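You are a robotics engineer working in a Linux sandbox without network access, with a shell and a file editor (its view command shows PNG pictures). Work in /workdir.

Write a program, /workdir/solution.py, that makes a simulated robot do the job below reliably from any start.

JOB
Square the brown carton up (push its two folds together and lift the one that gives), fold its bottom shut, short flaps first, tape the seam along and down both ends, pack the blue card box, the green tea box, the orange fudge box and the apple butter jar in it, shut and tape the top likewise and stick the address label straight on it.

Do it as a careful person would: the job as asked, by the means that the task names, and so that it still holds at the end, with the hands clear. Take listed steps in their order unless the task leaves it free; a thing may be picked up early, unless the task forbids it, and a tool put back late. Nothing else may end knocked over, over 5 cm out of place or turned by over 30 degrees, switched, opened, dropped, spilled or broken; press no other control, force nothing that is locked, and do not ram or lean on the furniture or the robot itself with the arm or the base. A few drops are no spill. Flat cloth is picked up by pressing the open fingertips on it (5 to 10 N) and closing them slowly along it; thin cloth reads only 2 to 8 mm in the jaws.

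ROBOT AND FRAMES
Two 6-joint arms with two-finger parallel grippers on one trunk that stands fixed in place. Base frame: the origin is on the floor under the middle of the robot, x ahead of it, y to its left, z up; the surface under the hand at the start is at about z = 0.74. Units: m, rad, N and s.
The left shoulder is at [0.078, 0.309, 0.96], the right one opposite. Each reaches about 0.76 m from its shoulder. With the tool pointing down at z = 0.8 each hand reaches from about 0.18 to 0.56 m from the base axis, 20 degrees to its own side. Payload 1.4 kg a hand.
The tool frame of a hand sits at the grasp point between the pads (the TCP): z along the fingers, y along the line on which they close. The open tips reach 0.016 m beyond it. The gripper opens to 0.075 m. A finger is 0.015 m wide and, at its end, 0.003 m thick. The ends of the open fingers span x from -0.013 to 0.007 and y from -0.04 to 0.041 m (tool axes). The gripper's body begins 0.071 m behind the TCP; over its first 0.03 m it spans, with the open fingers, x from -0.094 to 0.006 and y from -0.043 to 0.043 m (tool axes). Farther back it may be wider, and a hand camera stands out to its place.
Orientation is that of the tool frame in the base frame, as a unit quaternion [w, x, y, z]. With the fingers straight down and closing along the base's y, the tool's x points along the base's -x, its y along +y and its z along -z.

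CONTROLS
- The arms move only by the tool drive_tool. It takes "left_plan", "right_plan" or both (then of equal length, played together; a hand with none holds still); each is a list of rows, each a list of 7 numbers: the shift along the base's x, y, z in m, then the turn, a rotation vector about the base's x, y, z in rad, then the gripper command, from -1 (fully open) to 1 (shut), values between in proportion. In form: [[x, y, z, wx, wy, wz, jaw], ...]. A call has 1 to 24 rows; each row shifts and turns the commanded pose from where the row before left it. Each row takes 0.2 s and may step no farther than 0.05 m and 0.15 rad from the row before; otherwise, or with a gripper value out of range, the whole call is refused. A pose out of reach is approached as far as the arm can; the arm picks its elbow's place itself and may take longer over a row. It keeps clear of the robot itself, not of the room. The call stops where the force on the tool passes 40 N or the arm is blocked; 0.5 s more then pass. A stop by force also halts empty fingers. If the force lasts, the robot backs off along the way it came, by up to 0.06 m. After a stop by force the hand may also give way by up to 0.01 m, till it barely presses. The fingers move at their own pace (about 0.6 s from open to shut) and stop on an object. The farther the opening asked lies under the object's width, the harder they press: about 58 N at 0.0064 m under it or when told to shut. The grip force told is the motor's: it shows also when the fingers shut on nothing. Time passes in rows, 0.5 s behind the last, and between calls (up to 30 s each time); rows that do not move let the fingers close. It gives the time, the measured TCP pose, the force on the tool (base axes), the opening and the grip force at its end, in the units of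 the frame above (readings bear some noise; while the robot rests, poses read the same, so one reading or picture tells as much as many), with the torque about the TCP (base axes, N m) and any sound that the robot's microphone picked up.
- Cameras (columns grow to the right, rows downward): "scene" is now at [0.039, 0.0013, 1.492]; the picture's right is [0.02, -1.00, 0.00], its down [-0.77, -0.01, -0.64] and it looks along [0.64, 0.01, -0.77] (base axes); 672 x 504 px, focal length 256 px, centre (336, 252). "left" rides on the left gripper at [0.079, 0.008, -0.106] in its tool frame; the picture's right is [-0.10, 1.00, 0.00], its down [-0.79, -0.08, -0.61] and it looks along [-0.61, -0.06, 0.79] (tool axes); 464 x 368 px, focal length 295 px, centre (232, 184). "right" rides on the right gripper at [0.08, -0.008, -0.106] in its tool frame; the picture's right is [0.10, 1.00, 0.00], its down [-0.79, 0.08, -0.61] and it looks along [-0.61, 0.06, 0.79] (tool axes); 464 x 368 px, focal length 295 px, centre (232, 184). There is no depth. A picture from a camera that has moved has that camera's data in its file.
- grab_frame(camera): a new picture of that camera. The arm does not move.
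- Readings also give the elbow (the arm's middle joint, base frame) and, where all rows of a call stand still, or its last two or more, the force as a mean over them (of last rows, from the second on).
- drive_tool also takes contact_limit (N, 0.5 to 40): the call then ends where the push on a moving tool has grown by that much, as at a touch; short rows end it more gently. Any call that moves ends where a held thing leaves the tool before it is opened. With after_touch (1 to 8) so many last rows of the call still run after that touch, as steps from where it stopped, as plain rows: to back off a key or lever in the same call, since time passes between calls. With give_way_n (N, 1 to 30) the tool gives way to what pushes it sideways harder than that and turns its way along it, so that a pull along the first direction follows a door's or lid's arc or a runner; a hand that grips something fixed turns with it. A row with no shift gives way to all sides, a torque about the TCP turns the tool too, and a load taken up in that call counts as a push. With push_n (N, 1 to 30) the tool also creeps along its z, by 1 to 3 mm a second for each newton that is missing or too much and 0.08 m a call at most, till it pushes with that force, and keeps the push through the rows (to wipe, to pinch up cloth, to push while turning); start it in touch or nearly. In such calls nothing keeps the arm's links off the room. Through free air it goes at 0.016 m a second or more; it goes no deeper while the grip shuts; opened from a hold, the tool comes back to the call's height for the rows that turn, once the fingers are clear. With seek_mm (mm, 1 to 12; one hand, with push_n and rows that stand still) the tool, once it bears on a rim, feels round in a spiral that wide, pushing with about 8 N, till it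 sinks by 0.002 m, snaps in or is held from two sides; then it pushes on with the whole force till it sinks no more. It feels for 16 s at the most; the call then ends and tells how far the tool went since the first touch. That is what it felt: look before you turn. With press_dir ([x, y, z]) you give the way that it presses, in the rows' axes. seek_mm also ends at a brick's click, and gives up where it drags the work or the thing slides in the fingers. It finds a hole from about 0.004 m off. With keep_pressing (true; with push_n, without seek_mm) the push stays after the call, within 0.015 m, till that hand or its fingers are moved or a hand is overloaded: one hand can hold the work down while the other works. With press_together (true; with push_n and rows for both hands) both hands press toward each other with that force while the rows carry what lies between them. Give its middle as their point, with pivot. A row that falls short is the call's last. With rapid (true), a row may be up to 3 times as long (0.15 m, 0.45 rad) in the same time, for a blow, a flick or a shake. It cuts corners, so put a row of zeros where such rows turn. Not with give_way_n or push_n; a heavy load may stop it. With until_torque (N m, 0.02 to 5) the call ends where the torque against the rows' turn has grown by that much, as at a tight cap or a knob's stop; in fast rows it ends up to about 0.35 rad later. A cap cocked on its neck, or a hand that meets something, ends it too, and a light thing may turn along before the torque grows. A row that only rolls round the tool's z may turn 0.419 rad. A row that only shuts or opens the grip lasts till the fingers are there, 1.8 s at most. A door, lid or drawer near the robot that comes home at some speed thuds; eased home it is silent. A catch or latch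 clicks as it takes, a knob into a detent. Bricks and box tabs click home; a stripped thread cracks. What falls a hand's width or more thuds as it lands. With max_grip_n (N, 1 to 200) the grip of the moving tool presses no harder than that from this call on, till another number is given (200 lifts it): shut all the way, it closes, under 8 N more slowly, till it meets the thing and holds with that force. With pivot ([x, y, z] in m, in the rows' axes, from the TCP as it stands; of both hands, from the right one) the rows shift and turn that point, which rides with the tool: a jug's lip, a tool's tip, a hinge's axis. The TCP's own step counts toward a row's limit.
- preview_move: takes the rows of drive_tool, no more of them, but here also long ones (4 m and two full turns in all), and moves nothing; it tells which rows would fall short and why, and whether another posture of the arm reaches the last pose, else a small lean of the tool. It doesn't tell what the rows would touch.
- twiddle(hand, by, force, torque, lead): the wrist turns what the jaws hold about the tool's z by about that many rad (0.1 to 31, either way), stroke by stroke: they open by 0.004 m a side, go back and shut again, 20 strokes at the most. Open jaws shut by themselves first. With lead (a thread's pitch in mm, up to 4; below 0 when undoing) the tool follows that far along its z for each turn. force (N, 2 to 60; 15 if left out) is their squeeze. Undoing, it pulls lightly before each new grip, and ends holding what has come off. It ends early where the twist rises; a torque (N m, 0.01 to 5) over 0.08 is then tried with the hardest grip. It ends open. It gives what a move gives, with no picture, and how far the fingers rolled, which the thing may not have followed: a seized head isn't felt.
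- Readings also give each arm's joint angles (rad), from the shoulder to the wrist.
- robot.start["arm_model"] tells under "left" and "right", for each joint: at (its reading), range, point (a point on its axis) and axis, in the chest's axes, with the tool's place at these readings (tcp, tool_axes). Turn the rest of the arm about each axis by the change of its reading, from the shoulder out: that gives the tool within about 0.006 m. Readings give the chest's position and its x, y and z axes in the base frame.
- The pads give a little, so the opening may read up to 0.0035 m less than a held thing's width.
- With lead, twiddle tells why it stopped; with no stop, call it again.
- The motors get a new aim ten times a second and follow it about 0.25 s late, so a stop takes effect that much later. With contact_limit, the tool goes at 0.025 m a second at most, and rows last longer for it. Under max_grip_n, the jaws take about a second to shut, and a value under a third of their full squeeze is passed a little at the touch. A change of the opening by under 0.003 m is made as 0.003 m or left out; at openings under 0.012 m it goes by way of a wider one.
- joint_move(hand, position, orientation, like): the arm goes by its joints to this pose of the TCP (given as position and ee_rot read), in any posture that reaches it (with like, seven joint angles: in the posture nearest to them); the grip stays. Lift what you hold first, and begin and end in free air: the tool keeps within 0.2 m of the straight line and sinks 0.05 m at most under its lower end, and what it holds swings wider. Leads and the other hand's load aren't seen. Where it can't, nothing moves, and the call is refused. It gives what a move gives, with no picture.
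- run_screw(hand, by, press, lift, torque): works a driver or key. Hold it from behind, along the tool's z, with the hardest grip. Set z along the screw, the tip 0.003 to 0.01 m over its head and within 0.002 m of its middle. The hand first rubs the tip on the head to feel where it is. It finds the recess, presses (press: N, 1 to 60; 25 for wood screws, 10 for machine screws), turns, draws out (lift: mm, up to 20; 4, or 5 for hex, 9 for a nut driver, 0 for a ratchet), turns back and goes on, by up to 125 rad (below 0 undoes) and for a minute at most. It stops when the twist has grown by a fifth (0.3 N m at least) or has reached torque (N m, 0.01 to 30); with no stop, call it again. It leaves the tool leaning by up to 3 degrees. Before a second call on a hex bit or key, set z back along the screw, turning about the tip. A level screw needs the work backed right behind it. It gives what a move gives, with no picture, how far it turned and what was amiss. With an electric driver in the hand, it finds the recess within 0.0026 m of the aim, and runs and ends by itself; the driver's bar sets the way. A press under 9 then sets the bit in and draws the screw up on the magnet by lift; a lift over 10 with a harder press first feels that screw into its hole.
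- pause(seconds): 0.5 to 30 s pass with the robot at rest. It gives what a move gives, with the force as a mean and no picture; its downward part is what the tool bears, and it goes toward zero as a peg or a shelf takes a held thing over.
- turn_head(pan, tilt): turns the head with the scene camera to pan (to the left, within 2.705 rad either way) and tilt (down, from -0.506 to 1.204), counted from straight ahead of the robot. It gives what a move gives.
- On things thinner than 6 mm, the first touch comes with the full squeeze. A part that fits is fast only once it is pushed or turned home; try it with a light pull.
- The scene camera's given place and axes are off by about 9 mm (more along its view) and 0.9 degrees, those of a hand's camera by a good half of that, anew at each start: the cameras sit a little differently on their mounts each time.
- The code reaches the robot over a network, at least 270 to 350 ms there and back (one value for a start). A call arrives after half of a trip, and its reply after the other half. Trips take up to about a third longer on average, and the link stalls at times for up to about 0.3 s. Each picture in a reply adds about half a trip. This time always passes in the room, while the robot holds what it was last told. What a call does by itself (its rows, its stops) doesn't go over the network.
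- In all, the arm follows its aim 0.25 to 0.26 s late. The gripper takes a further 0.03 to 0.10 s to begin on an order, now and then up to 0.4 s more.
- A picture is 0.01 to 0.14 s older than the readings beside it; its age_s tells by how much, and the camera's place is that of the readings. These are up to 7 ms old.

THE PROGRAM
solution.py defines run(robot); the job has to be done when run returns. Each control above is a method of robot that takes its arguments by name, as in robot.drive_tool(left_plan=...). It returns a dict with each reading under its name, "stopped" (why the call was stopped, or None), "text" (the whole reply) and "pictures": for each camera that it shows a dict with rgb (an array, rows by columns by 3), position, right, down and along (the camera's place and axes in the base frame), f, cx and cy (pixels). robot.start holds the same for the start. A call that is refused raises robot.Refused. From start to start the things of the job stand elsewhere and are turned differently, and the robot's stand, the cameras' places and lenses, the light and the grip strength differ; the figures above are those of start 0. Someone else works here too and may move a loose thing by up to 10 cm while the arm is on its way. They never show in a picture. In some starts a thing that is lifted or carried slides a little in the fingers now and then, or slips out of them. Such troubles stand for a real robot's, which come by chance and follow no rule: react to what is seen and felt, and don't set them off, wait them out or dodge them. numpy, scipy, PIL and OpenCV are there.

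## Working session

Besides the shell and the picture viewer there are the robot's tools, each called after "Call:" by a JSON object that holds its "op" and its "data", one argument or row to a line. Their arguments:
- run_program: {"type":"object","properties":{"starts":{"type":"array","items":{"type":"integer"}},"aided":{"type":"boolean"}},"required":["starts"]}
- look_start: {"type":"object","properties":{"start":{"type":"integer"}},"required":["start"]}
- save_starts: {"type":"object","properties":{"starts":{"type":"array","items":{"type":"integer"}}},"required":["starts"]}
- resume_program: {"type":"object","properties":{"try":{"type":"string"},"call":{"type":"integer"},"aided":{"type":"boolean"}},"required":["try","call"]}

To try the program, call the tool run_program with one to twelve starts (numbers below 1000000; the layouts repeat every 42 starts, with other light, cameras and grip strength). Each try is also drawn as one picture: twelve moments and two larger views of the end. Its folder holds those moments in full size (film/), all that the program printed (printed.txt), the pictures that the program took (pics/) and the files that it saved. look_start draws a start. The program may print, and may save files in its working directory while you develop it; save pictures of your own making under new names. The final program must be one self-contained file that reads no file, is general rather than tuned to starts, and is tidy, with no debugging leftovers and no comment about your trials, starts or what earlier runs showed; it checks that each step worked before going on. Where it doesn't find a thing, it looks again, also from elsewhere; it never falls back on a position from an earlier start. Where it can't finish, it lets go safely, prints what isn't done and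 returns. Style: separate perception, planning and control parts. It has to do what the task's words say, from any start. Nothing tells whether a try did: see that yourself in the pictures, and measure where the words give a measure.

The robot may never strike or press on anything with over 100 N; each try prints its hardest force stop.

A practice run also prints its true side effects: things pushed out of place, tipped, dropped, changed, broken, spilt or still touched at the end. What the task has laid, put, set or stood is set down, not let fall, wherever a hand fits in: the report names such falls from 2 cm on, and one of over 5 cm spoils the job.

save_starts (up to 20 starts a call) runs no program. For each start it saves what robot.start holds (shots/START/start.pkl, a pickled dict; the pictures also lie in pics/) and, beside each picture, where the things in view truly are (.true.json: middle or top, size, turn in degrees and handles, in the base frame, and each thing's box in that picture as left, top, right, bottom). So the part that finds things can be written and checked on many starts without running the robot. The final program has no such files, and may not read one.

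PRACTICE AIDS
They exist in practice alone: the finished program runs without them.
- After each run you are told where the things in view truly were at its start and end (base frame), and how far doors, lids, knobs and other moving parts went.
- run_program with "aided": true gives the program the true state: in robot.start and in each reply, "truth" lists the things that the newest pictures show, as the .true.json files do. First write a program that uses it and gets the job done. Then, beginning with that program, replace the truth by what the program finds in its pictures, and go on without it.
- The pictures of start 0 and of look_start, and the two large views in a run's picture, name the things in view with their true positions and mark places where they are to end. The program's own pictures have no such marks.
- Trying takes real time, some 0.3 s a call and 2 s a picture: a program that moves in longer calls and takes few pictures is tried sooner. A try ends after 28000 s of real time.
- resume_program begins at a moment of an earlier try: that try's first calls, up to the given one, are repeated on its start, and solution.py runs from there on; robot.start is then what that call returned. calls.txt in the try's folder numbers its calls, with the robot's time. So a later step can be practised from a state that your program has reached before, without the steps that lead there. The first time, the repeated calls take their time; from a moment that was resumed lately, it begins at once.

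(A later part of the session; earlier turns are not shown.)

Call:
{"op": "resume_program", "data": {
  "try": "068_start19",
  "call": 230,
  "aided": true
}}

```text
start 19: the program ran to its end; ended at 639 s after 91 calls; force stops 0; side effects: none; picture: runs/070_start19/film.png
truly, at the start (base frame, m): blue card box middle [0.434, 0.144, 0.75], turned -100.0 degrees; brown carton inside top [0.404, -0.172, 0.823], turned -87.0 degrees; green tea box middle [0.302, 0.18, 0.759], turned 10.0 degrees; orange fudge box middle [0.436, 0.259, 0.755], turned 123.0 degrees; apple butter jar middle [0.615, 0.021, 0.764], turned 136.0 degrees; address label middle [0.565, 0.14, 0.815], turned -90.0 degrees; brown carton left bottom flap middle [0.36, -0.144, 0.748], turned to 0.0 degrees (shut 90.0, open 0.0); brown carton front bottom flap middle [0.358, -0.174, 0.742], turned to 0.0 degrees (shut 90.0, open 0.0); brown carton left wall middle [0.447, -0.14, 0.748], turned to 2.0 degrees (shut 90.0, open 0.0); brown carton back bottom flap middle [0.364, -0.334, 0.751], turned to 0.0 degrees (shut 90.0, open 0.0); brown carton back wall middle [0.456, -0.33, 0.751], turned to 178.0 degrees (shut 90.0, open 0.0); brown carton left top flap middle [0.535, -0.136, 0.748], turned to 0.0 degrees (shut 90.0, open 0.0); brown carton front top flap middle [0.54, -0.166, 0.742], turned to 0.0 degrees (shut 90.0, open 0.0); brown carton back top flap middle [0.547, -0.326, 0.751], turned to 0.0 degrees (shut 90.0, open 0.0); red tape gun middle [0.434, -0.536, 0.769], turned 10.0 degrees; leaflet middle [0.759, -0.22, 0.873], turned -90.0 degrees
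truly, at the end (base frame, m): brown carton middle [0.385, -0.181, 0.871], turned -52.0 degrees; blue card box middle [0.434, 0.144, 0.75], turned -100.0 degrees; brown carton inside top [0.45, -0.131, 0.916], turned -52.0 degrees; green tea box middle [0.302, 0.18, 0.759], turned 10.0 degrees; orange fudge box middle [0.436, 0.259, 0.755], turned 123.0 degrees; apple butter jar middle [0.615, 0.021, 0.764], turned 136.0 degrees; address label middle [0.565, 0.14, 0.815], turned -90.0 degrees
truly, parts that move: brown carton left bottom flap turns from 90 (shut) to 0 (open) degrees: 0 at the start, 0 to 90 on the way, 90 at the end; brown carton front bottom flap turns from 90 (shut) to 0 (open) degrees: 0 at the start, 0 to 90.3 on the way, 90.3 at the end; brown carton left wall turns from 90 (shut) to 0 (open) degrees: 2 at the start, 2 to 91.7 on the way, 91.6 at the end; brown carton back bottom flap turns from 90 (shut) to 0 (open) degrees: 0 at the start, 0 to 90.3 on the way, 90.3 at the end; brown carton back wall turns from 90 (shut) to 0 (open) degrees: 178 at the start, 88.3 to 178 on the way, 88.4 at the end; brown carton left top flap turns from 90 (shut) to 0 (open) degrees: 0 at the start, 0 to 0 on the way, -0 at the end; brown carton front top flap turns from 90 (shut) to 0 (open) degrees: 0 at the start, 0 to 1.4 on the way, 1.2 at the end; brown carton back top flap turns from 90 (shut) to 0 (open) degrees: 0 at the start, 0 to 0 on the way, 0 at the end
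# tape the bottom 230 485s
 C 449 -129 38 up s92 [90 90 90 90]  ~ -6,1,-0 
 c 235 tape g  -0,-8,0 
   239 take r[-1,0,0] 449 -129 38 up s92 [90 90 90 90] 
   243 lift r[0,-2,4] 449 -129 38 up s92 [90 90 90 90] 
 grasp 5.0 -3.0
   251 approach r[0,0,1] 449 -129 38 up s92 [90 90 90 90]  roller 7,-136,-52 off 6,-7,3
   258 wall r[0,-22,1] ypr 37,0,-3 foot 382,-179,6  roller 6,-126,2 off 5,-12,3 rip
   264 corner r[10,8,14] 448 -129 38 up s92 [90 90 90 90]  roller -2,-127,1 off 6,-8,2 rip
   271 first r[-1,-1,4] 448 -129 38 up s92 [90 90 90 90]  roller 9,-38,13 off 7,-9,3 rip
   274 . l[1,1,3] 448 -129 38 up s92 [90 90 90 90]  roller 9,-38,13 off 7,-9,3 snap, rip
   277 press l[1,-2,5] 448 -129 38 up s92 [90 90 90 90]  roller 8,-34,14 off 7,-6,4 snap, rip
   288 second r[0,0,5] 448 -129 38 up s92 [90 90 90 90]  roller 7,95,14 off 7,-4,6 snap
   295 over r[-1,8,-13] 448 -129 38 up s92 [90 90 90 90]  roller 11,110,15 off 10,-7,10 rip
   300 down r[-14,68,-59] 448 -129 38 up s92 [90 90 90 90]  roller 23,53,16 off 9,-5,12 rip
   304 leave r[0,0,0] 448 -129 38 up s92 [90 90 90 90]  roller 8,-124,64 off 6,-4,4 snap
   307 . l[0,0,2] 448 -129 38 up s92 [90 90 90 90]  roller 10,-124,64 off 8,-4,4 snap
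   311 . r[0,3,-6] 448 -129 38 up s92 [90 90 90 90]  snap
   313 . r[-3,3,-4] 448 -129 38 up s92 [90 90 90 90]  snap
   317 . r[1,-1,6] 448 -129 38 up s92 [90 90 90 90]  snap
 C 450 -131 38 up s90 [90 90 90 90]  ~ -6,3,-1
```

```bash
cd /workdir && cat > tp.py <<'E'
"""tp.py RUN n0 n1 : the model's roller in the rim frame over calls"""
import sys,core
from dv import *
from core import *
d=sorted(glob.glob('/workdir/runs/%s*'%sys.argv[1]))[-1]; C=pickle.load(open(d+'/calls.pkl','rb')); L=next(logs(sys.argv[1]))[1]
n0,n1=map(int,sys.argv[2:4]); e=[e for e in L if e['n']>=n0][0]; v,S=view_of(e); key=loads(e['state'])['key'][RIGHT]; rim=true_carton(e['T'],S.carton)[0].rim
for n,name,r,*x in C:
    if n0<=n<=n1 and 'left_position' in r:
        p,R=RIGHT.chain(joints(r,RIGHT))[:2]; g=rim.axes.T@R@GUN_GRASP.axes.T[:,0]
        print(n,'%.1f'%r['time'],np.int32(1000*rim.local(p+R@key.spot)),'el %.0f'%np.degrees(np.arctan2(-g[2],-g[1])),'F',np.int32(rim.axes.T@r['right_force']),r.get('heard') or '')
E
python tp.py 070 251 304; python - <<'E'
from dv import *
ims=[cv2.resize(e['pic']['rgb'][150:330,290:470],None,fx=2.5,fy=2.5,interpolation=cv2.INTER_CUBIC) for s,L in logs('070') for e in L if e['n'] in(258,264,271,274,288,295,304,317)]
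mont(ims,4)
E
```

```text
253 530.6 [  -3 -113  -55] el 94 F [ 3 -9 -1] 
254 531.9 [   0 -108  -43] el 93 F [ 0 -4 -6] 
255 533.2 [   0 -107  -27] el 92 F [ 1 -8 -4] rip
256 534.4 [   0 -106  -13] el 92 F [ 0 -5 -7] 
257 535.6 [   0 -104    0] el 92 F [-1 -4 -6] rip
259 537.4 [  0 -87  12] el 95 F [-3  1 -6] 
260 538.7 [  -5 -116   19] el 94 F [ 0  0 -4] 
261 539.9 [   0 -135   20] el 90 F [ 0 -1 -3] 
262 541.2 [  -7 -125    5] el 91 F [ 1  0 -2] 
263 542.2 [ -10 -118    0] el 92 F [ 1 -4  0] 
265 544.0 [  -1 -109    8] el 90 F [ 1 -3 -1] 
266 545.3 [  4 -84  10] el 91 F [ 2 -2  0] 
267 546.5 [  1 -67  10] el 91 F [ 0 -1  0] 
268 547.8 [  0 -55  10] el 91 F [-1 -1 -2] 
269 549.1 [  0 -42  10] el 91 F [ 3 -3  2] 
270 550.3 [  0 -28  10] el 90 F [ 1 -1  0] 
272 553.3 [  0 -28  10] el 90 F [ 1  0 -2] snap, rip
273 555.0 [  0 -28  10] el 90 F [ 1  0 -1] 
275 559.4 [  0 -28  10] el 90 F [ 0  0 -1] 
276 563.0 [  0 -27  10] el 91 F [ 0  0 -1] 
278 564.8 [  0 -14  10] el 87 F [ 2 -1  0] 
279 566.2 [ 0 -1 10] el 83 F [-2 -1 -2] 
280 567.5 [ 0 11 10] el 79 F [ 3 -2  2] 
281 568.8 [ 0 24 10] el 76 F [ 1 -1 -1] 
282 570.0 [ 0 37  9] el 72 F [2 0 1] 
283 571.3 [-1 53  9] el 68 F [0 0 0] 
284 572.5 [-1 65  9] el 65 F [1 0 1] 
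285 573.9 [ 0 79  9] el 61 F [ 0  0 -4] snap
286 575.1 [-1 92  8] el 57 F [-2 -3 -2] 
287 576.1 [  0 100   8] el 55 F [ 0  0 -1] 
289 577.9 [  0 111   9] el 55 F [-2 -2 -4] 
290 579.2 [  3 124  18] el 55 F [-4 -4 -7] 
291 580.4 [  5 134  22] el 55 F [-2 -2 -5] 
292 581.6 [  5 134   6] el 56 F [ 0  0 -2] 
293 582.9 [ -1 126  -3] el 54 F [ 0  2 -1] 
294 584.0 [  1 118   4] el 54 F [0 3 0] rip
296 585.7 [-2 85  6] el 49 F [0 0 2] rip
297 587.0 [ 5 63  5] el 50 F [0 1 5] rip
298 588.2 [11 59  3] el 49 F [-1  1  8] 
299 589.4 [14 58  3] el 49 F [-2  2  6] 
301 591.4 [17 55  9] el 49 F [-2 -2 -4] 
302 597.1 [  2 -48  57] el 84 F [-1  2 -2] snap
303 599.0 [   0 -120   59] el 92 F [ 0  1 -2] 
```

View /workdir/v/a.png

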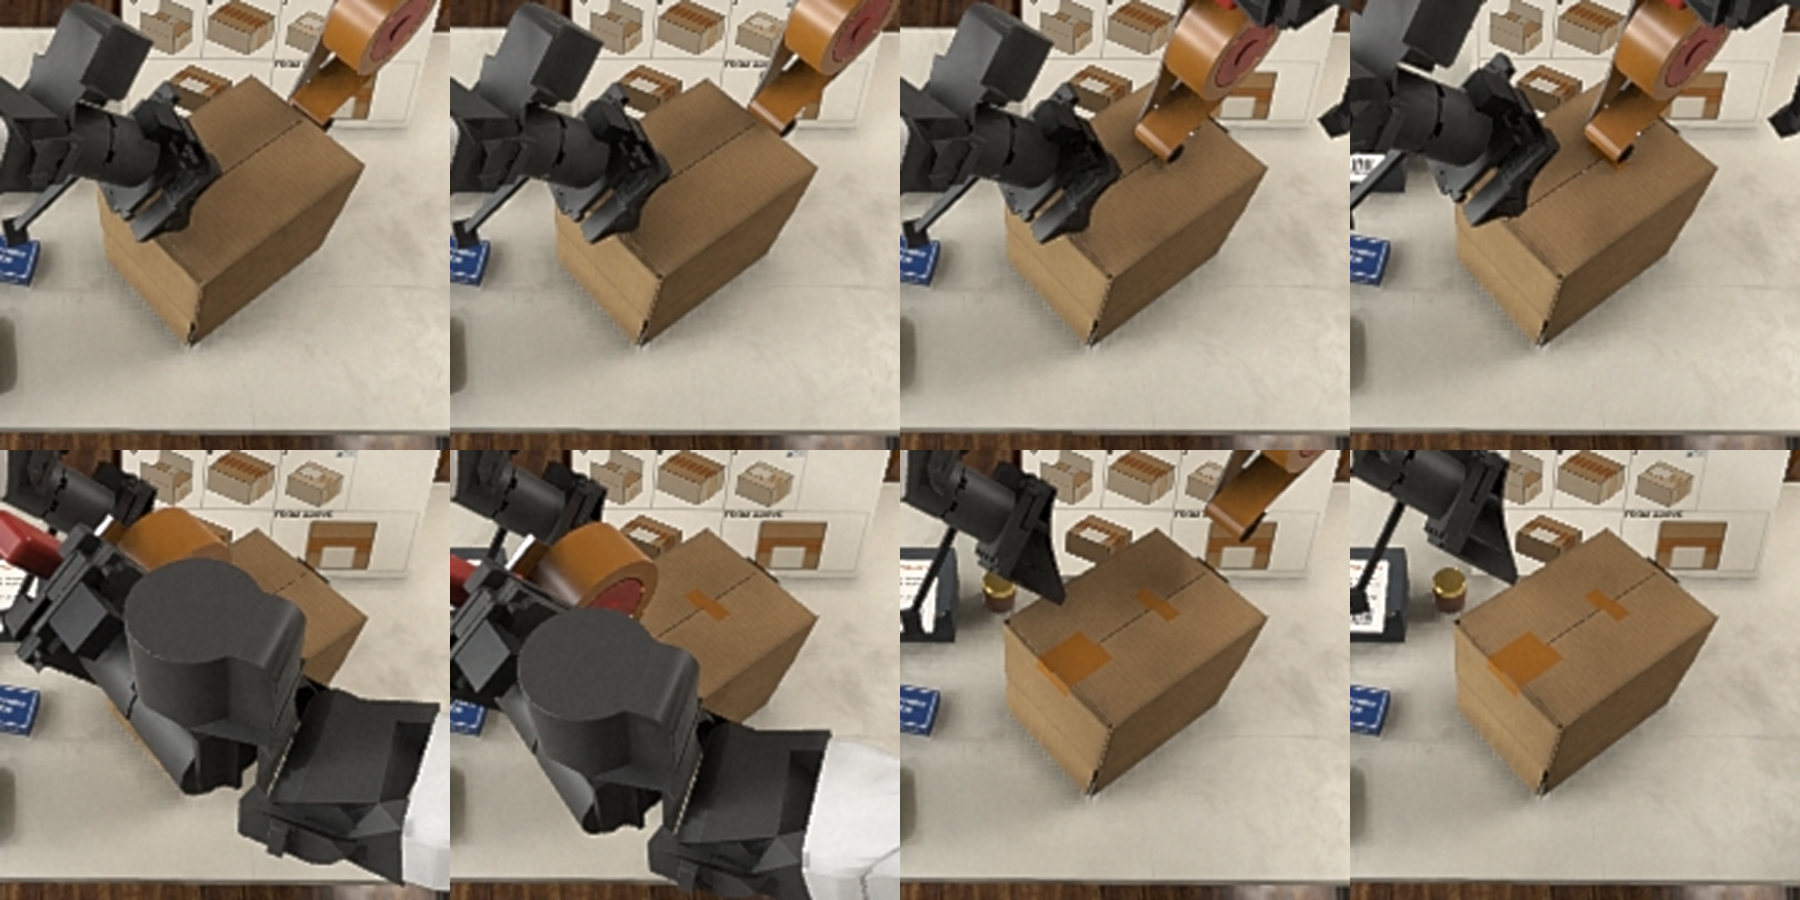

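```bash
cd /workdir && cat s3.py | head -90; sed -n '/^def run/,$p' runs/049_start19/solution.py | head -50; cat runs/049_start19/printed.txt | cut -c1-150 | tail -45
```

```text
def gunR(s,el):
    e=np.radians(el); z=V(0,0,1); u=-(np.cos(e)*s+np.sin(e)*z); v=-np.sin(e)*s+np.cos(e)*z; return np.c_[u,v,np.cross(u,v)]
GP=V(-.197,.0325,-.004); GR=Ry(-8)@Rz(180)@DOWN
def gun_t(p,R,jaw=1): return (p+R@GP,R@GR,jaw)
ROLLER=-GR.T@GP
def gun_truth(b):
    for t in b.r['truth']:
        if 'tape' in t['name']: print('  ',{k:v for k,v in t.items() if k not in('box','foot_top_z')})
def look(b,h,at,d,R):
    o=V(.08,0,-.106); al=V(-.61,0,.79)
    b.go(h,V(*at)-R@(o+al*d),R,quiet=1); return b.pic(h)
def pick_gun(b,hp,yaw):
    p=V(*hp)+Rz(yaw)@V(.034,0,0); R=Rz(24)@GR
    b.go(Rr,p+[0,0,.12],Rz(110)@Ry(-8)@Rz(180)@DOWN,-1,quiet=1)
    b.go(Rr,p+[0,0,.08],R,-1); b.fine(Rr,(p+[0,0,-.004],R,-1)); b.grip(Rr,1); b.show(Rr); b.grip(Rr,-.3); b.grip(Rr,1)
    b.pic('scene'); gun_truth(b)
    b.go(Rr,p+[0,0,.10],R,step=.015); b.pic('scene'); gun_truth(b)

GLOAD=(4.5,GR.T@(V(-.155,.05,0)-GP))
def roller(b): return b.p(Rr)+b.R(Rr)@ROLLER
def hold_flaps(b,c,W,y=.06):
    R=W@Rx(-48)@Rz(-90)@DOWN; j=-.45
    b.go(L,*T(c+W@V(0,y+.06,.10),R,j),quiet=1); b.go(L,*T(c+W@V(0,y,.05),R,j),quiet=1)
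    b.rows({L:b.path(L,[b.ff(L,T(c+W@V(0,y,z),R,j),[0,0,-F]) for z,F in((.03,3),(.015,9),(.002,17))],step=.006)}); b.show(L)
def gmove(b,c,W,pts,**kw):
    s=W[:,1]
    b.rows({Rr:b.path(Rr,[b.ff(Rr,gun_t(c+W@V(0,y,z),gunR(s,el)),W@V(0,fy,fz),at=ROLLER) for y,z,el,fy,fz in pts],**{'step':.008,'astep':.05,**kw})})
    u=W.T@(b.R(Rr)@GR.T)[:,0]
    print('%.0fs roller'%b.r['time'],np.round(W.T@(roller(b)-c)*1000).astype(int),'want',pts[-1][:3],'el %.0f'%np.degrees(np.arctan2(-u[2],-u[1])),'F',np.round(W.T@b.F(Rr),1))
def turn(b,to,yaw):
    c,W=stand_pose(b); y0=np.degrees(np.arctan2(W[1,0],W[0,0])); RR={L:Ry(-15)@Rx(-50)@DOWN,Rr:Ry(-15)@Rx(50)@DOWN}
    def hands(c,W,d,z,F=0): return [b.ff(h,T(c+W@V(0,sg*(.1135+d),z),RR[h],1),W@V(0,-sg*F,0)) for h,sg in((L,1),(Rr,-1))]
    b.go2(*hands(c,W,.05,.06)); b.go2(*hands(c,W,.02,-.06)); b.go2(*hands(c,W,0,-.06,3),step=.008)
    c=V(*to,c[2]); b.go2(*hands(c,Rz(yaw),.002,-.06,3),step=.005); b.go2(*hands(c,Rz(yaw),.03,-.05)); b.go2(*hands(c,Rz(yaw),.06,.08)); box_pose(b)
def true_roller(b):
    t=[t for t in b.r['truth'] if t['name']=='red tape gun'][0]; G=b.R(Rr)@GR.T
    d=V(*t['centre'])-t['handles'][0]; a=G@V(.0935,.017,0); G=rotv(np.cross(a,d)/np.linalg.norm(a)/np.linalg.norm(d))@G
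    return V(*t['centre'])+G@V(.1405,-.0495,0),G
def rep(b,pic=True):
    cc,W=stand_pose(b); p,G=true_roller(b); u=W.T@G[:,0]
    print('   true',np.round(W.T@(p-cc)*1000).astype(int),'el %.0f'%np.degrees(np.arctan2(-u[2],-u[1])),'w',np.round(W.T@G[:,2],2))
    ex=[t for t in b.r['truth'] if 'tape' in t['name'] and 'gun' not in t['name']]
    if ex: print(ex)
    return p-roller(b)
def gfollow(b,c,W,pts,X,every=2,seg=.008):
    """pts: y,z,el,normal angle (0=+y,-90=down),force"""
    P=[]
    for a,e in zip(pts,pts[1:]):
        a,e=V(*a),V(*e); n=int(max(np.linalg.norm((e-a)[:2])/seg,abs(e[2]-a[2])/3))+1; P+=[a+(e-a)*k/n for k in range(1,n+1)]
    for i in range(0,len(P),every):
        rows=[]
        for y,z,el,na,F in P[i:i+every]:
            n=W@V(0,np.cos(np.radians(na)),np.sin(np.radians(na))); p=c+W@V(0,y,z)
            rows.append(b.ff(Rr,gun_t(p,gunR(W[:,1],el)),n*F+X,at=ROLLER))
        b.rows({Rr:b.path(Rr,rows,step=.04)})
        e=p-roller(b)
        if F>0: e-=n*(e@n)
        K=b.stiff(Rr,ROLLER)
        if F>0:
            B=np.c_[W[:,0],np.cross(W[:,0],n)]; Kt=B.T@K@B; X=X+.6*B@Kt@B.T@e
        else: X=X+.6*K@e
        X*=min(1,6/np.linalg.norm(X))
    print('%.0fs roller'%b.r['time'],np.round(W.T@(roller(b)-c)*1000).astype(int),'want',pts[-1][:3],'X',np.round(W.T@X,1))
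    return X
def gfollow(b,c,W,pts,X,every=2,seg=.007,log=False):
    """pts: y,z,el,normal angle (0=+y,-90=down),force"""
    P=[]
    for a,e in zip(pts,pts[1:]):
        a,e=V(*a),V(*e); n=int(max(np.linalg.norm((e-a)[:2])/seg,abs(e[2]-a[2])/3,abs(e[4]-a[4])/1.5))+1; P+=[a+(e-a)*k/n for k in range(1,n+1)]
    for i in range(0,len(P),every):
        rows=[]
        for y,z,el,na,F in P[i:i+every]:
            n=W@V(0,np.cos(np.radians(na)),np.sin(np.radians(na))); p=c+W@V(0,y,z)
            if F>0: p=p+n*np.clip((roller(b)-p)@n,-.015,.015); X=X-n*(X@n)
            rows.append(b.ff(Rr,gun_t(p,gunR(W[:,1],el)),n*F+X,at=ROLLER))
        r=b.rows({Rr:b.path(Rr,rows,step=.04)})
        e=p-roller(b); K=b.stiff(Rr,ROLLER)
        if F>0:
            B=np.c_[W[:,0],np.cross(W[:,0],n)]; X=X+.6*B@np.linalg.solve(B.T@np.linalg.inv(K)@B,B.T@e)
        else: X=X+.6*K@e
        X*=min(1,5/np.linalg.norm(X))
        if log: print(np.round(W.T@(roller(b)-c)*1000).astype(int)[1:],'%.0f'%el,r.get('heard') or '',end='; ')
    print('%.0fs roller'%b.r['time'],np.round(W.T@(roller(b)-c)*1000).astype(int),'X',np.round(W.T@X,1))
    return X
def turn(b,to,yaw):
    c,W=stand_pose(b); y0=np.degrees(np.arctan2(W[1,0],W[0,0]))
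    def hands(c,y,d,z,F=0):
        W=Rz(y); return [b.ff(h,T(c+W@V(0,sg*(.1135+d),z),Rz(y*.6)@Ry(-15)@Rx(-50*sg)@DOWN,1),W@V(0,-sg*F,0)) for h,sg in((L,1),(Rr,-1))]
    b.go2(*hands(c,y0,.05,.06)); b.go2(*hands(c,y0,.02,-.06)); b.go2(*hands(c,y0,0,-.06,3),step=.008)
    e=V(*to,c[2]); P=[hands(c+(e-c)*k,y0+(yaw-y0)*k,.002,-.06,3) for k in np.linspace(0,1,25)[1:]]
def run(robot):
    b=Bot(robot); b.load[Rr]=GLOAD
    c,W=stand_pose(b); c0=c; c=c-rep(b); X=V(0,0,0); EL=55
    B,m=gunballs(c0,W,[(-.02,.014,90),(.04,.014,80),(.105,.014,EL),(.127,0,EL),(.127,-.06,EL)]); r=search(c0,W,B,[(.06,.05,0)])[0]; print(r)
    X=gfollow(b,c,W,[(-.16,-.05,92,0,0),(-.13,-.055,92,0,0),(-.127,-.055,92,4.5,0),(-.127,0,92,4.5,0)],X,track=None); rep(b)
    X=gfollow(b,c,W,[(-.127,0,92,4.5,0),(-.127,.012,92,2.5,0),(-.127,.02,92,2.5,0),(-.11,.02,92,0,0),(-.11,.014,92,0,-5)],X); rep(b)
    X=gfollow(b,c,W,[(-.11,.014,92,0,-5),(-.03,.014,90,0,-5)],X,track=2); rep(b)
    R=W@Rz(r[3])@Ry(r[4])@Rz(r[5])@DOWN; p=c0+W@V(*r[2])
    b.go(L,b.p(L)+W@V(0,.0,.03),b.R(L),step=.01,quiet=1); b.go(L,*T(p+[0,0,.03],R,1),quiet=1); b.go(L,*b.ff(L,T(p,R,1),[0,0,-20]),step=.006)
    X=gfollow(b,c,W,[(-.03,.014,90,0,-5),(.10,.014,EL,0,-5)],X,track=2); rep(b)
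    X=gfollow(b,c,W,[(.10,.014,EL,0,-5),(.118,.012,EL,0,-3),(.135,.008,EL,0,0),(.135,-.008,EL,0,0),(.127,-.008,EL,-4.5,0),(.127,-.045,EL,-4.5,0)],X); rep(b)

   BOX [ 407 -154  871] top [-0. -0. -1.] left [-0.59  0.81  0.  ] 9 bbf=90 fbf=90 lbf=96 lw=90 rbf=97
   BOX [ 407 -154  871] top [-0. -0. -1.] left [-0.59  0.81  0.  ] 9 bbf=90 fbf=90 lbf=96 lw=90 rbf=97
   true [  -2 -155  -46] el 94 w [-1.    0.03  0.01]
(np.float64(0.016145187956742857), 0.49, (0.06, 0.05, 0), 45, 45, 240)
[-143  -49] ; [-133  -53] ; [-123  -55] ; [-121  -55] ; [-120  -52] ; [-120  -36] rip; [-120  -21] ; [-120   -9] rip; [-119    2] ; X [-0.1 -0.  -0.1]
   BOX [ 407 -154  871] top [-0.  0. -1.] left [-0.59  0.81  0.  ] 9 bbf=90 fbf=90 lbf=96 lw=90 rbf=97
   true [   1 -126    1] el 95 w [-1.    0.02 -0.  ]
[-96  14] rip; [-88  18] ; [-103   23] ; [-107   21] ; [-108   14] ; [-116    9] ; X [ 1.2 -0.1 -0. ]
   BOX [ 407 -154  871] top [-0. -0. -1.] left [-0.59  0.81  0.  ] 8 bbf=90 fbf=90 lbf=96 lw=90
   true [  -1 -121    7] el 93 w [-1.    0.05  0.02]
[-114    9] ; [-111   11] ; [-54  15] rip; [-43  15] rip; [-37  16] ; [-28  16] rip; X [-0.2 -0.3 -0. ]
   BOX [ 407 -154  871] top [-0. -0. -1.] left [-0.59  0.81  0.  ] 8 bbf=90 fbf=90 lbf=96 lw=90
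   true [ -4 -38  14] el 92 w [-1.    0.04  0.03]
318s l tip [420 -65 923] err [  9 -35 100] 16.7deg push [ -0.2  -3.4 -21.8] g0.0
[-14  17] ; [-1 18] rip; [12 19] ; [26 19] rip; [38 18] rip; [52 17] ; [67 16] rip; [82 14] ; [94 12] rip; [100  11] ; X [ 1.9 -1.5 -0. ]
   BOX [ 405 -154  871] top [-0.  0. -1.] left [-0.59  0.81  0.  ] 7 bbf=90 fbf=90 lbf=96 lw=90
   true [ 2 74 14] el 53 w [-1.    0.04 -0.01]
[110  11] rip; [125  11] ; [137  12] ; [142   7] ; [152  -2] ; [149  -9] rip; [148 -16] ; [147 -26] rip;   SND snap
[146 -27] snap; [147 -28] ; X [-1.9 -0.  -2.7]
   BOX [ 405 -154  871] top [-0. -0. -1.] left [-0.59  0.81 -0.  ] 7 bbf=90 fbf=90 lbf=96 lw=90
   true [ 10 126 -24] el 56 w [-1.    0.04 -0.05]
```

```bash
cd /workdir && wc -l src/*.py && cat src/70_control.py
```

```text
   148 src/10_geometry.py
   138 src/20_robot.py
   246 src/30_things.py
   356 src/40_perception.py
   235 src/50_planning.py
   436 src/60_scripts.py
   122 src/65_places.py
   176 src/70_control.py
    99 src/75_eye.py
   427 src/80_job.py
    70 src/hook.py
  2453 total
# ======================================================================================
# Control
# ======================================================================================

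class Driver:
    """Moves the arms along paths. A push is made by aiming beyond the place with the soft joints."""

    def __init__(self, robot):
        self.robot = robot
        self.reading = dict(robot.start)
        self.heard = []
        self.aim, self.key, self.bias, self.give = {}, {}, {}, {}
        self.load = dict.fromkeys(ARMS)         # weight and its centre in the tool frame
        for arm in ARMS:
            self.restart(arm, self.gap(arm))

    def joints(self, arm):
        return np.array(self.reading[f'{arm.name}_joint angles'])[[0, 1, 3, 4, 5, 6]]

    def pose(self, arm):
        return Frame(*arm.chain(self.joints(arm))[:2])

    def read_pose(self, arm):
        """The pose as the robot reckons it, in which its rows count."""
        w, x, y, z = self.reading[f'{arm.name}_ee_rot']
        return Frame(V(*self.reading[f'{arm.name}_position']), Rotation.from_quat([x, y, z, w]).as_matrix())

    def gap(self, arm):
        return self.reading[f'{arm.name}_finger_gap']

    def where(self, arm, spot=TIP):
        return self.pose(arm).place(spot)

    def here(self, arm):
        """The hand's measured pose as a path of one key."""
        key, pose = self.key[arm], self.pose(arm)
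        return replace(key, points=pose.place(key.spot), turns=pose.axes, pushes=NIL)

    def error(self, arm):
        """From where the hand's spot is to where it should be."""
        key = self.key[arm]
        return key.points[0] - self.where(arm, key.spot)

    def restart(self, arm, gap, held=None):
        pose = self.pose(arm)
        self.aim[arm] = self.read_pose(arm)
        self.key[arm] = Path(arm, pose.place(TIP), pose.axes, gap, held=held)
        self.bias[arm] = self.give[arm] = NIL

    def call(self, name, **arguments):
        try:
            reply = getattr(self.robot, name)(**arguments)
        except self.robot.Refused as refusal:
            raise Setback(f'{name} was refused: {refusal}') from None
        self.reading.update(reply)
        if reply.get('heard'):
            self.heard.append(reply['heard'])
        return reply

    def pause(self, seconds):
        self.call('pause', seconds=seconds)

    def command(self, paths, **options):
        """Send the keys of the paths, which are close together, as rows."""
        courses = {}
        for path in paths:
            arm = path.arm
            joints = replace(path, pushes=path.pushes + self.bias[arm]).aims()[0]
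            if self.load[arm]:
                weight, centre = self.load[arm]
                joints = joints + weight * arm.jacobian(path.joints()[0], centre)[..., 2] / Arm.STIFFNESS
            tcp, turns = arm.ideal(joints.clip(Arm.LOW + (0.02, 0.02, 0.4, 0.02, 0.1, 0.02), Arm.HIGH - 0.02))[:2]
            courses[arm] = (Path(arm, self.aim[arm].origin, self.aim[arm].axes, path.gaps[0], spot=NIL)
                            + Path(arm, tcp, turns, path.gaps, spot=NIL))
        counts = np.max([course.steps(0.048) for course in courses.values()], 0)
        courses = {arm: course[:1] + course.divided(counts) for arm, course in courses.items()}
        for first in range(0, counts.sum(), 24):
            plans = {}
            for arm, course in courses.items():
                part = course[first:first + 25]
                plans[f'{arm.name}_plan'] = np.c_[np.diff(part.points, axis=0),
                                                  turn_between(part.turns[:-1], part.turns[1:]),
                                                  np.clip(1 - 2 * part.gaps[1:] / OPEN, -1, 1)].tolist()
            reply = self.call('drive_tool', **plans, **options)
            for arm, course in courses.items():
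                last = min(first + 24, len(course) - 1)
                self.aim[arm] = Frame(course.points[last], course.turns[last])
            if reply['stopped'] or 'out of reach' in reply['text']:
                for arm in ARMS if reply['stopped'] else courses:
                    self.restart(arm, self.key[arm].gaps[0], self.key[arm].held)
                raise Setback(reply['stopped'] or 'an arm fell short')
        for path in paths:
            self.key[path.arm] = path[-1:].shifted(-self.give[path.arm])

    def follow(self, *paths, step=0.02, every=200, steer=(), press=(), guard=None):
        """Go along the paths together, looking at the readings after every so many rows.

        Arms in steer are brought back to their paths. Arms in press are steered across their push
        and go along it as far as it takes to keep it up. A lag over guard ends the move.
        """
        courses = [self.key[path.arm] + path for path in paths]
        if any(course[1:].joints()[1].min() < -0.02 for course in courses):
            raise Setback('the move is out of reach')
        counts = np.max([course.steps(step) for course in courses], 0)
        courses = [course.divided(counts) for course in courses]
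        for first in range(0, counts.sum(), every):
            self.command([course[first:first + every].shifted(self.give[course.arm]) for course in courses])
            for path in paths:
                if guard and length(self.error(path.arm)) > guard:
                    raise Setback(f'the {path.arm.name} hand met something')
                if path.arm in steer or path.arm in press:
                    self.correct(path.arm, path.arm in press)

    def correct(self, arm, pressing=False):
        key, error = self.key[arm], self.error(arm)
        directions = np.eye(3)
        self.give[arm] = NIL
        if pressing and length(key.pushes[0]) > 1:
            normal, *across = np.linalg.svd(key.pushes)[2]
            directions = np.array(across)
            self.give[arm] = -normal * np.clip(error @ normal, -0.025, 0.025)
        jacobian = arm.jacobian(self.joints(arm), key.spot) @ directions.T
        softness = jacobian.T @ (jacobian / Arm.STIFFNESS[:, None])
        bias = self.bias[arm] + 0.6 * np.linalg.solve(softness, directions @ error) @ directions
        self.bias[arm] = bias * min(1, (4 if pressing else 7) / max(length(bias), 1e-9))

    def settle(self, *arms, within=0.0015, tries=5):
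        """Work off what friction leaves between free hands and their places."""
        for _ in range(tries):
            off = [arm for arm in arms if length(self.error(arm)) > within]
            if not off:
                break
            for arm in off:
                self.correct(arm)
            self.command([self.key[arm] for arm in off])

    def relax(self, *arms):
        """Stop pushing and stay where the hands are."""
        for arm in arms:
            self.bias[arm] = self.give[arm] = NIL
            self.key[arm] = replace(self.here(arm), pushes=self.key[arm].pushes)
        self.follow(*[self.here(arm) for arm in arms])

    def grip(self, arm, gap, force=200):
        """Move the fingers alone and tell the opening that they come to."""
        self.key[arm] = replace(self.key[arm], gaps=gap)
        jaw = float(np.clip(1 - 2 * gap / OPEN, -1, 1))
        self.call('drive_tool', **{f'{arm.name}_plan': [[0] * 6 + [jaw]]}, max_grip_n=force)
        return self.gap(arm)

    def back_off(self, arm, distance=0.05):
        """Draw the hand back and up, or as much of that as it can reach."""
        here = replace(self.here(arm), held=None)
        back = -here.turns[0][:, 2]
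        ways = [here.shifted(distance * way / length(way)) for way in (back + UP, UP, back + 0.3 * UP, back)]
        self.follow(max(ways, key=lambda way: min(way.joints()[1][0], 0.1)), step=0.015)

    def travel(self, path, room):
        """Go through free air to the first key of a path."""
        arm, goal = path.arm, replace(path[:1], pushes=NIL)
        room = room.beside(self.here(other(arm)))
        gap = max(goal.gaps[0], self.gap(arm)) if goal.held is None else self.gap(arm)
        postures = [self.joints(arm), *room.route(arm, self.joints(arm), goal.joints()[0][0], gap, goal.held)]
        stride = 0.11 if goal.held is None else 0.07
        joints = np.concatenate([[*np.linspace(a, b, int(np.abs(b - a).max() / stride) + 2)[1:], b]
                                 for a, b in zip(postures, postures[1:])])
        tcp, turns = arm.chain(joints)[:2]
        self.bias[arm] = self.give[arm] = NIL
        self.command([replace(goal, points=tcp + turns @ goal.spot, turns=turns)])
        pose, aim = self.read_pose(arm), self.aim[arm]
        off, skew = pose.origin - aim.origin, turn_between(aim.axes, pose.axes)
        if goal.held is None and length(off) < 0.04:
            share = 0.9 if length(off) > 0.008 or length(skew) > 0.06 else 0.3
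            self.aim[arm] = Frame(aim.origin + share * off, turn_of(share * skew) @ aim.axes)
```

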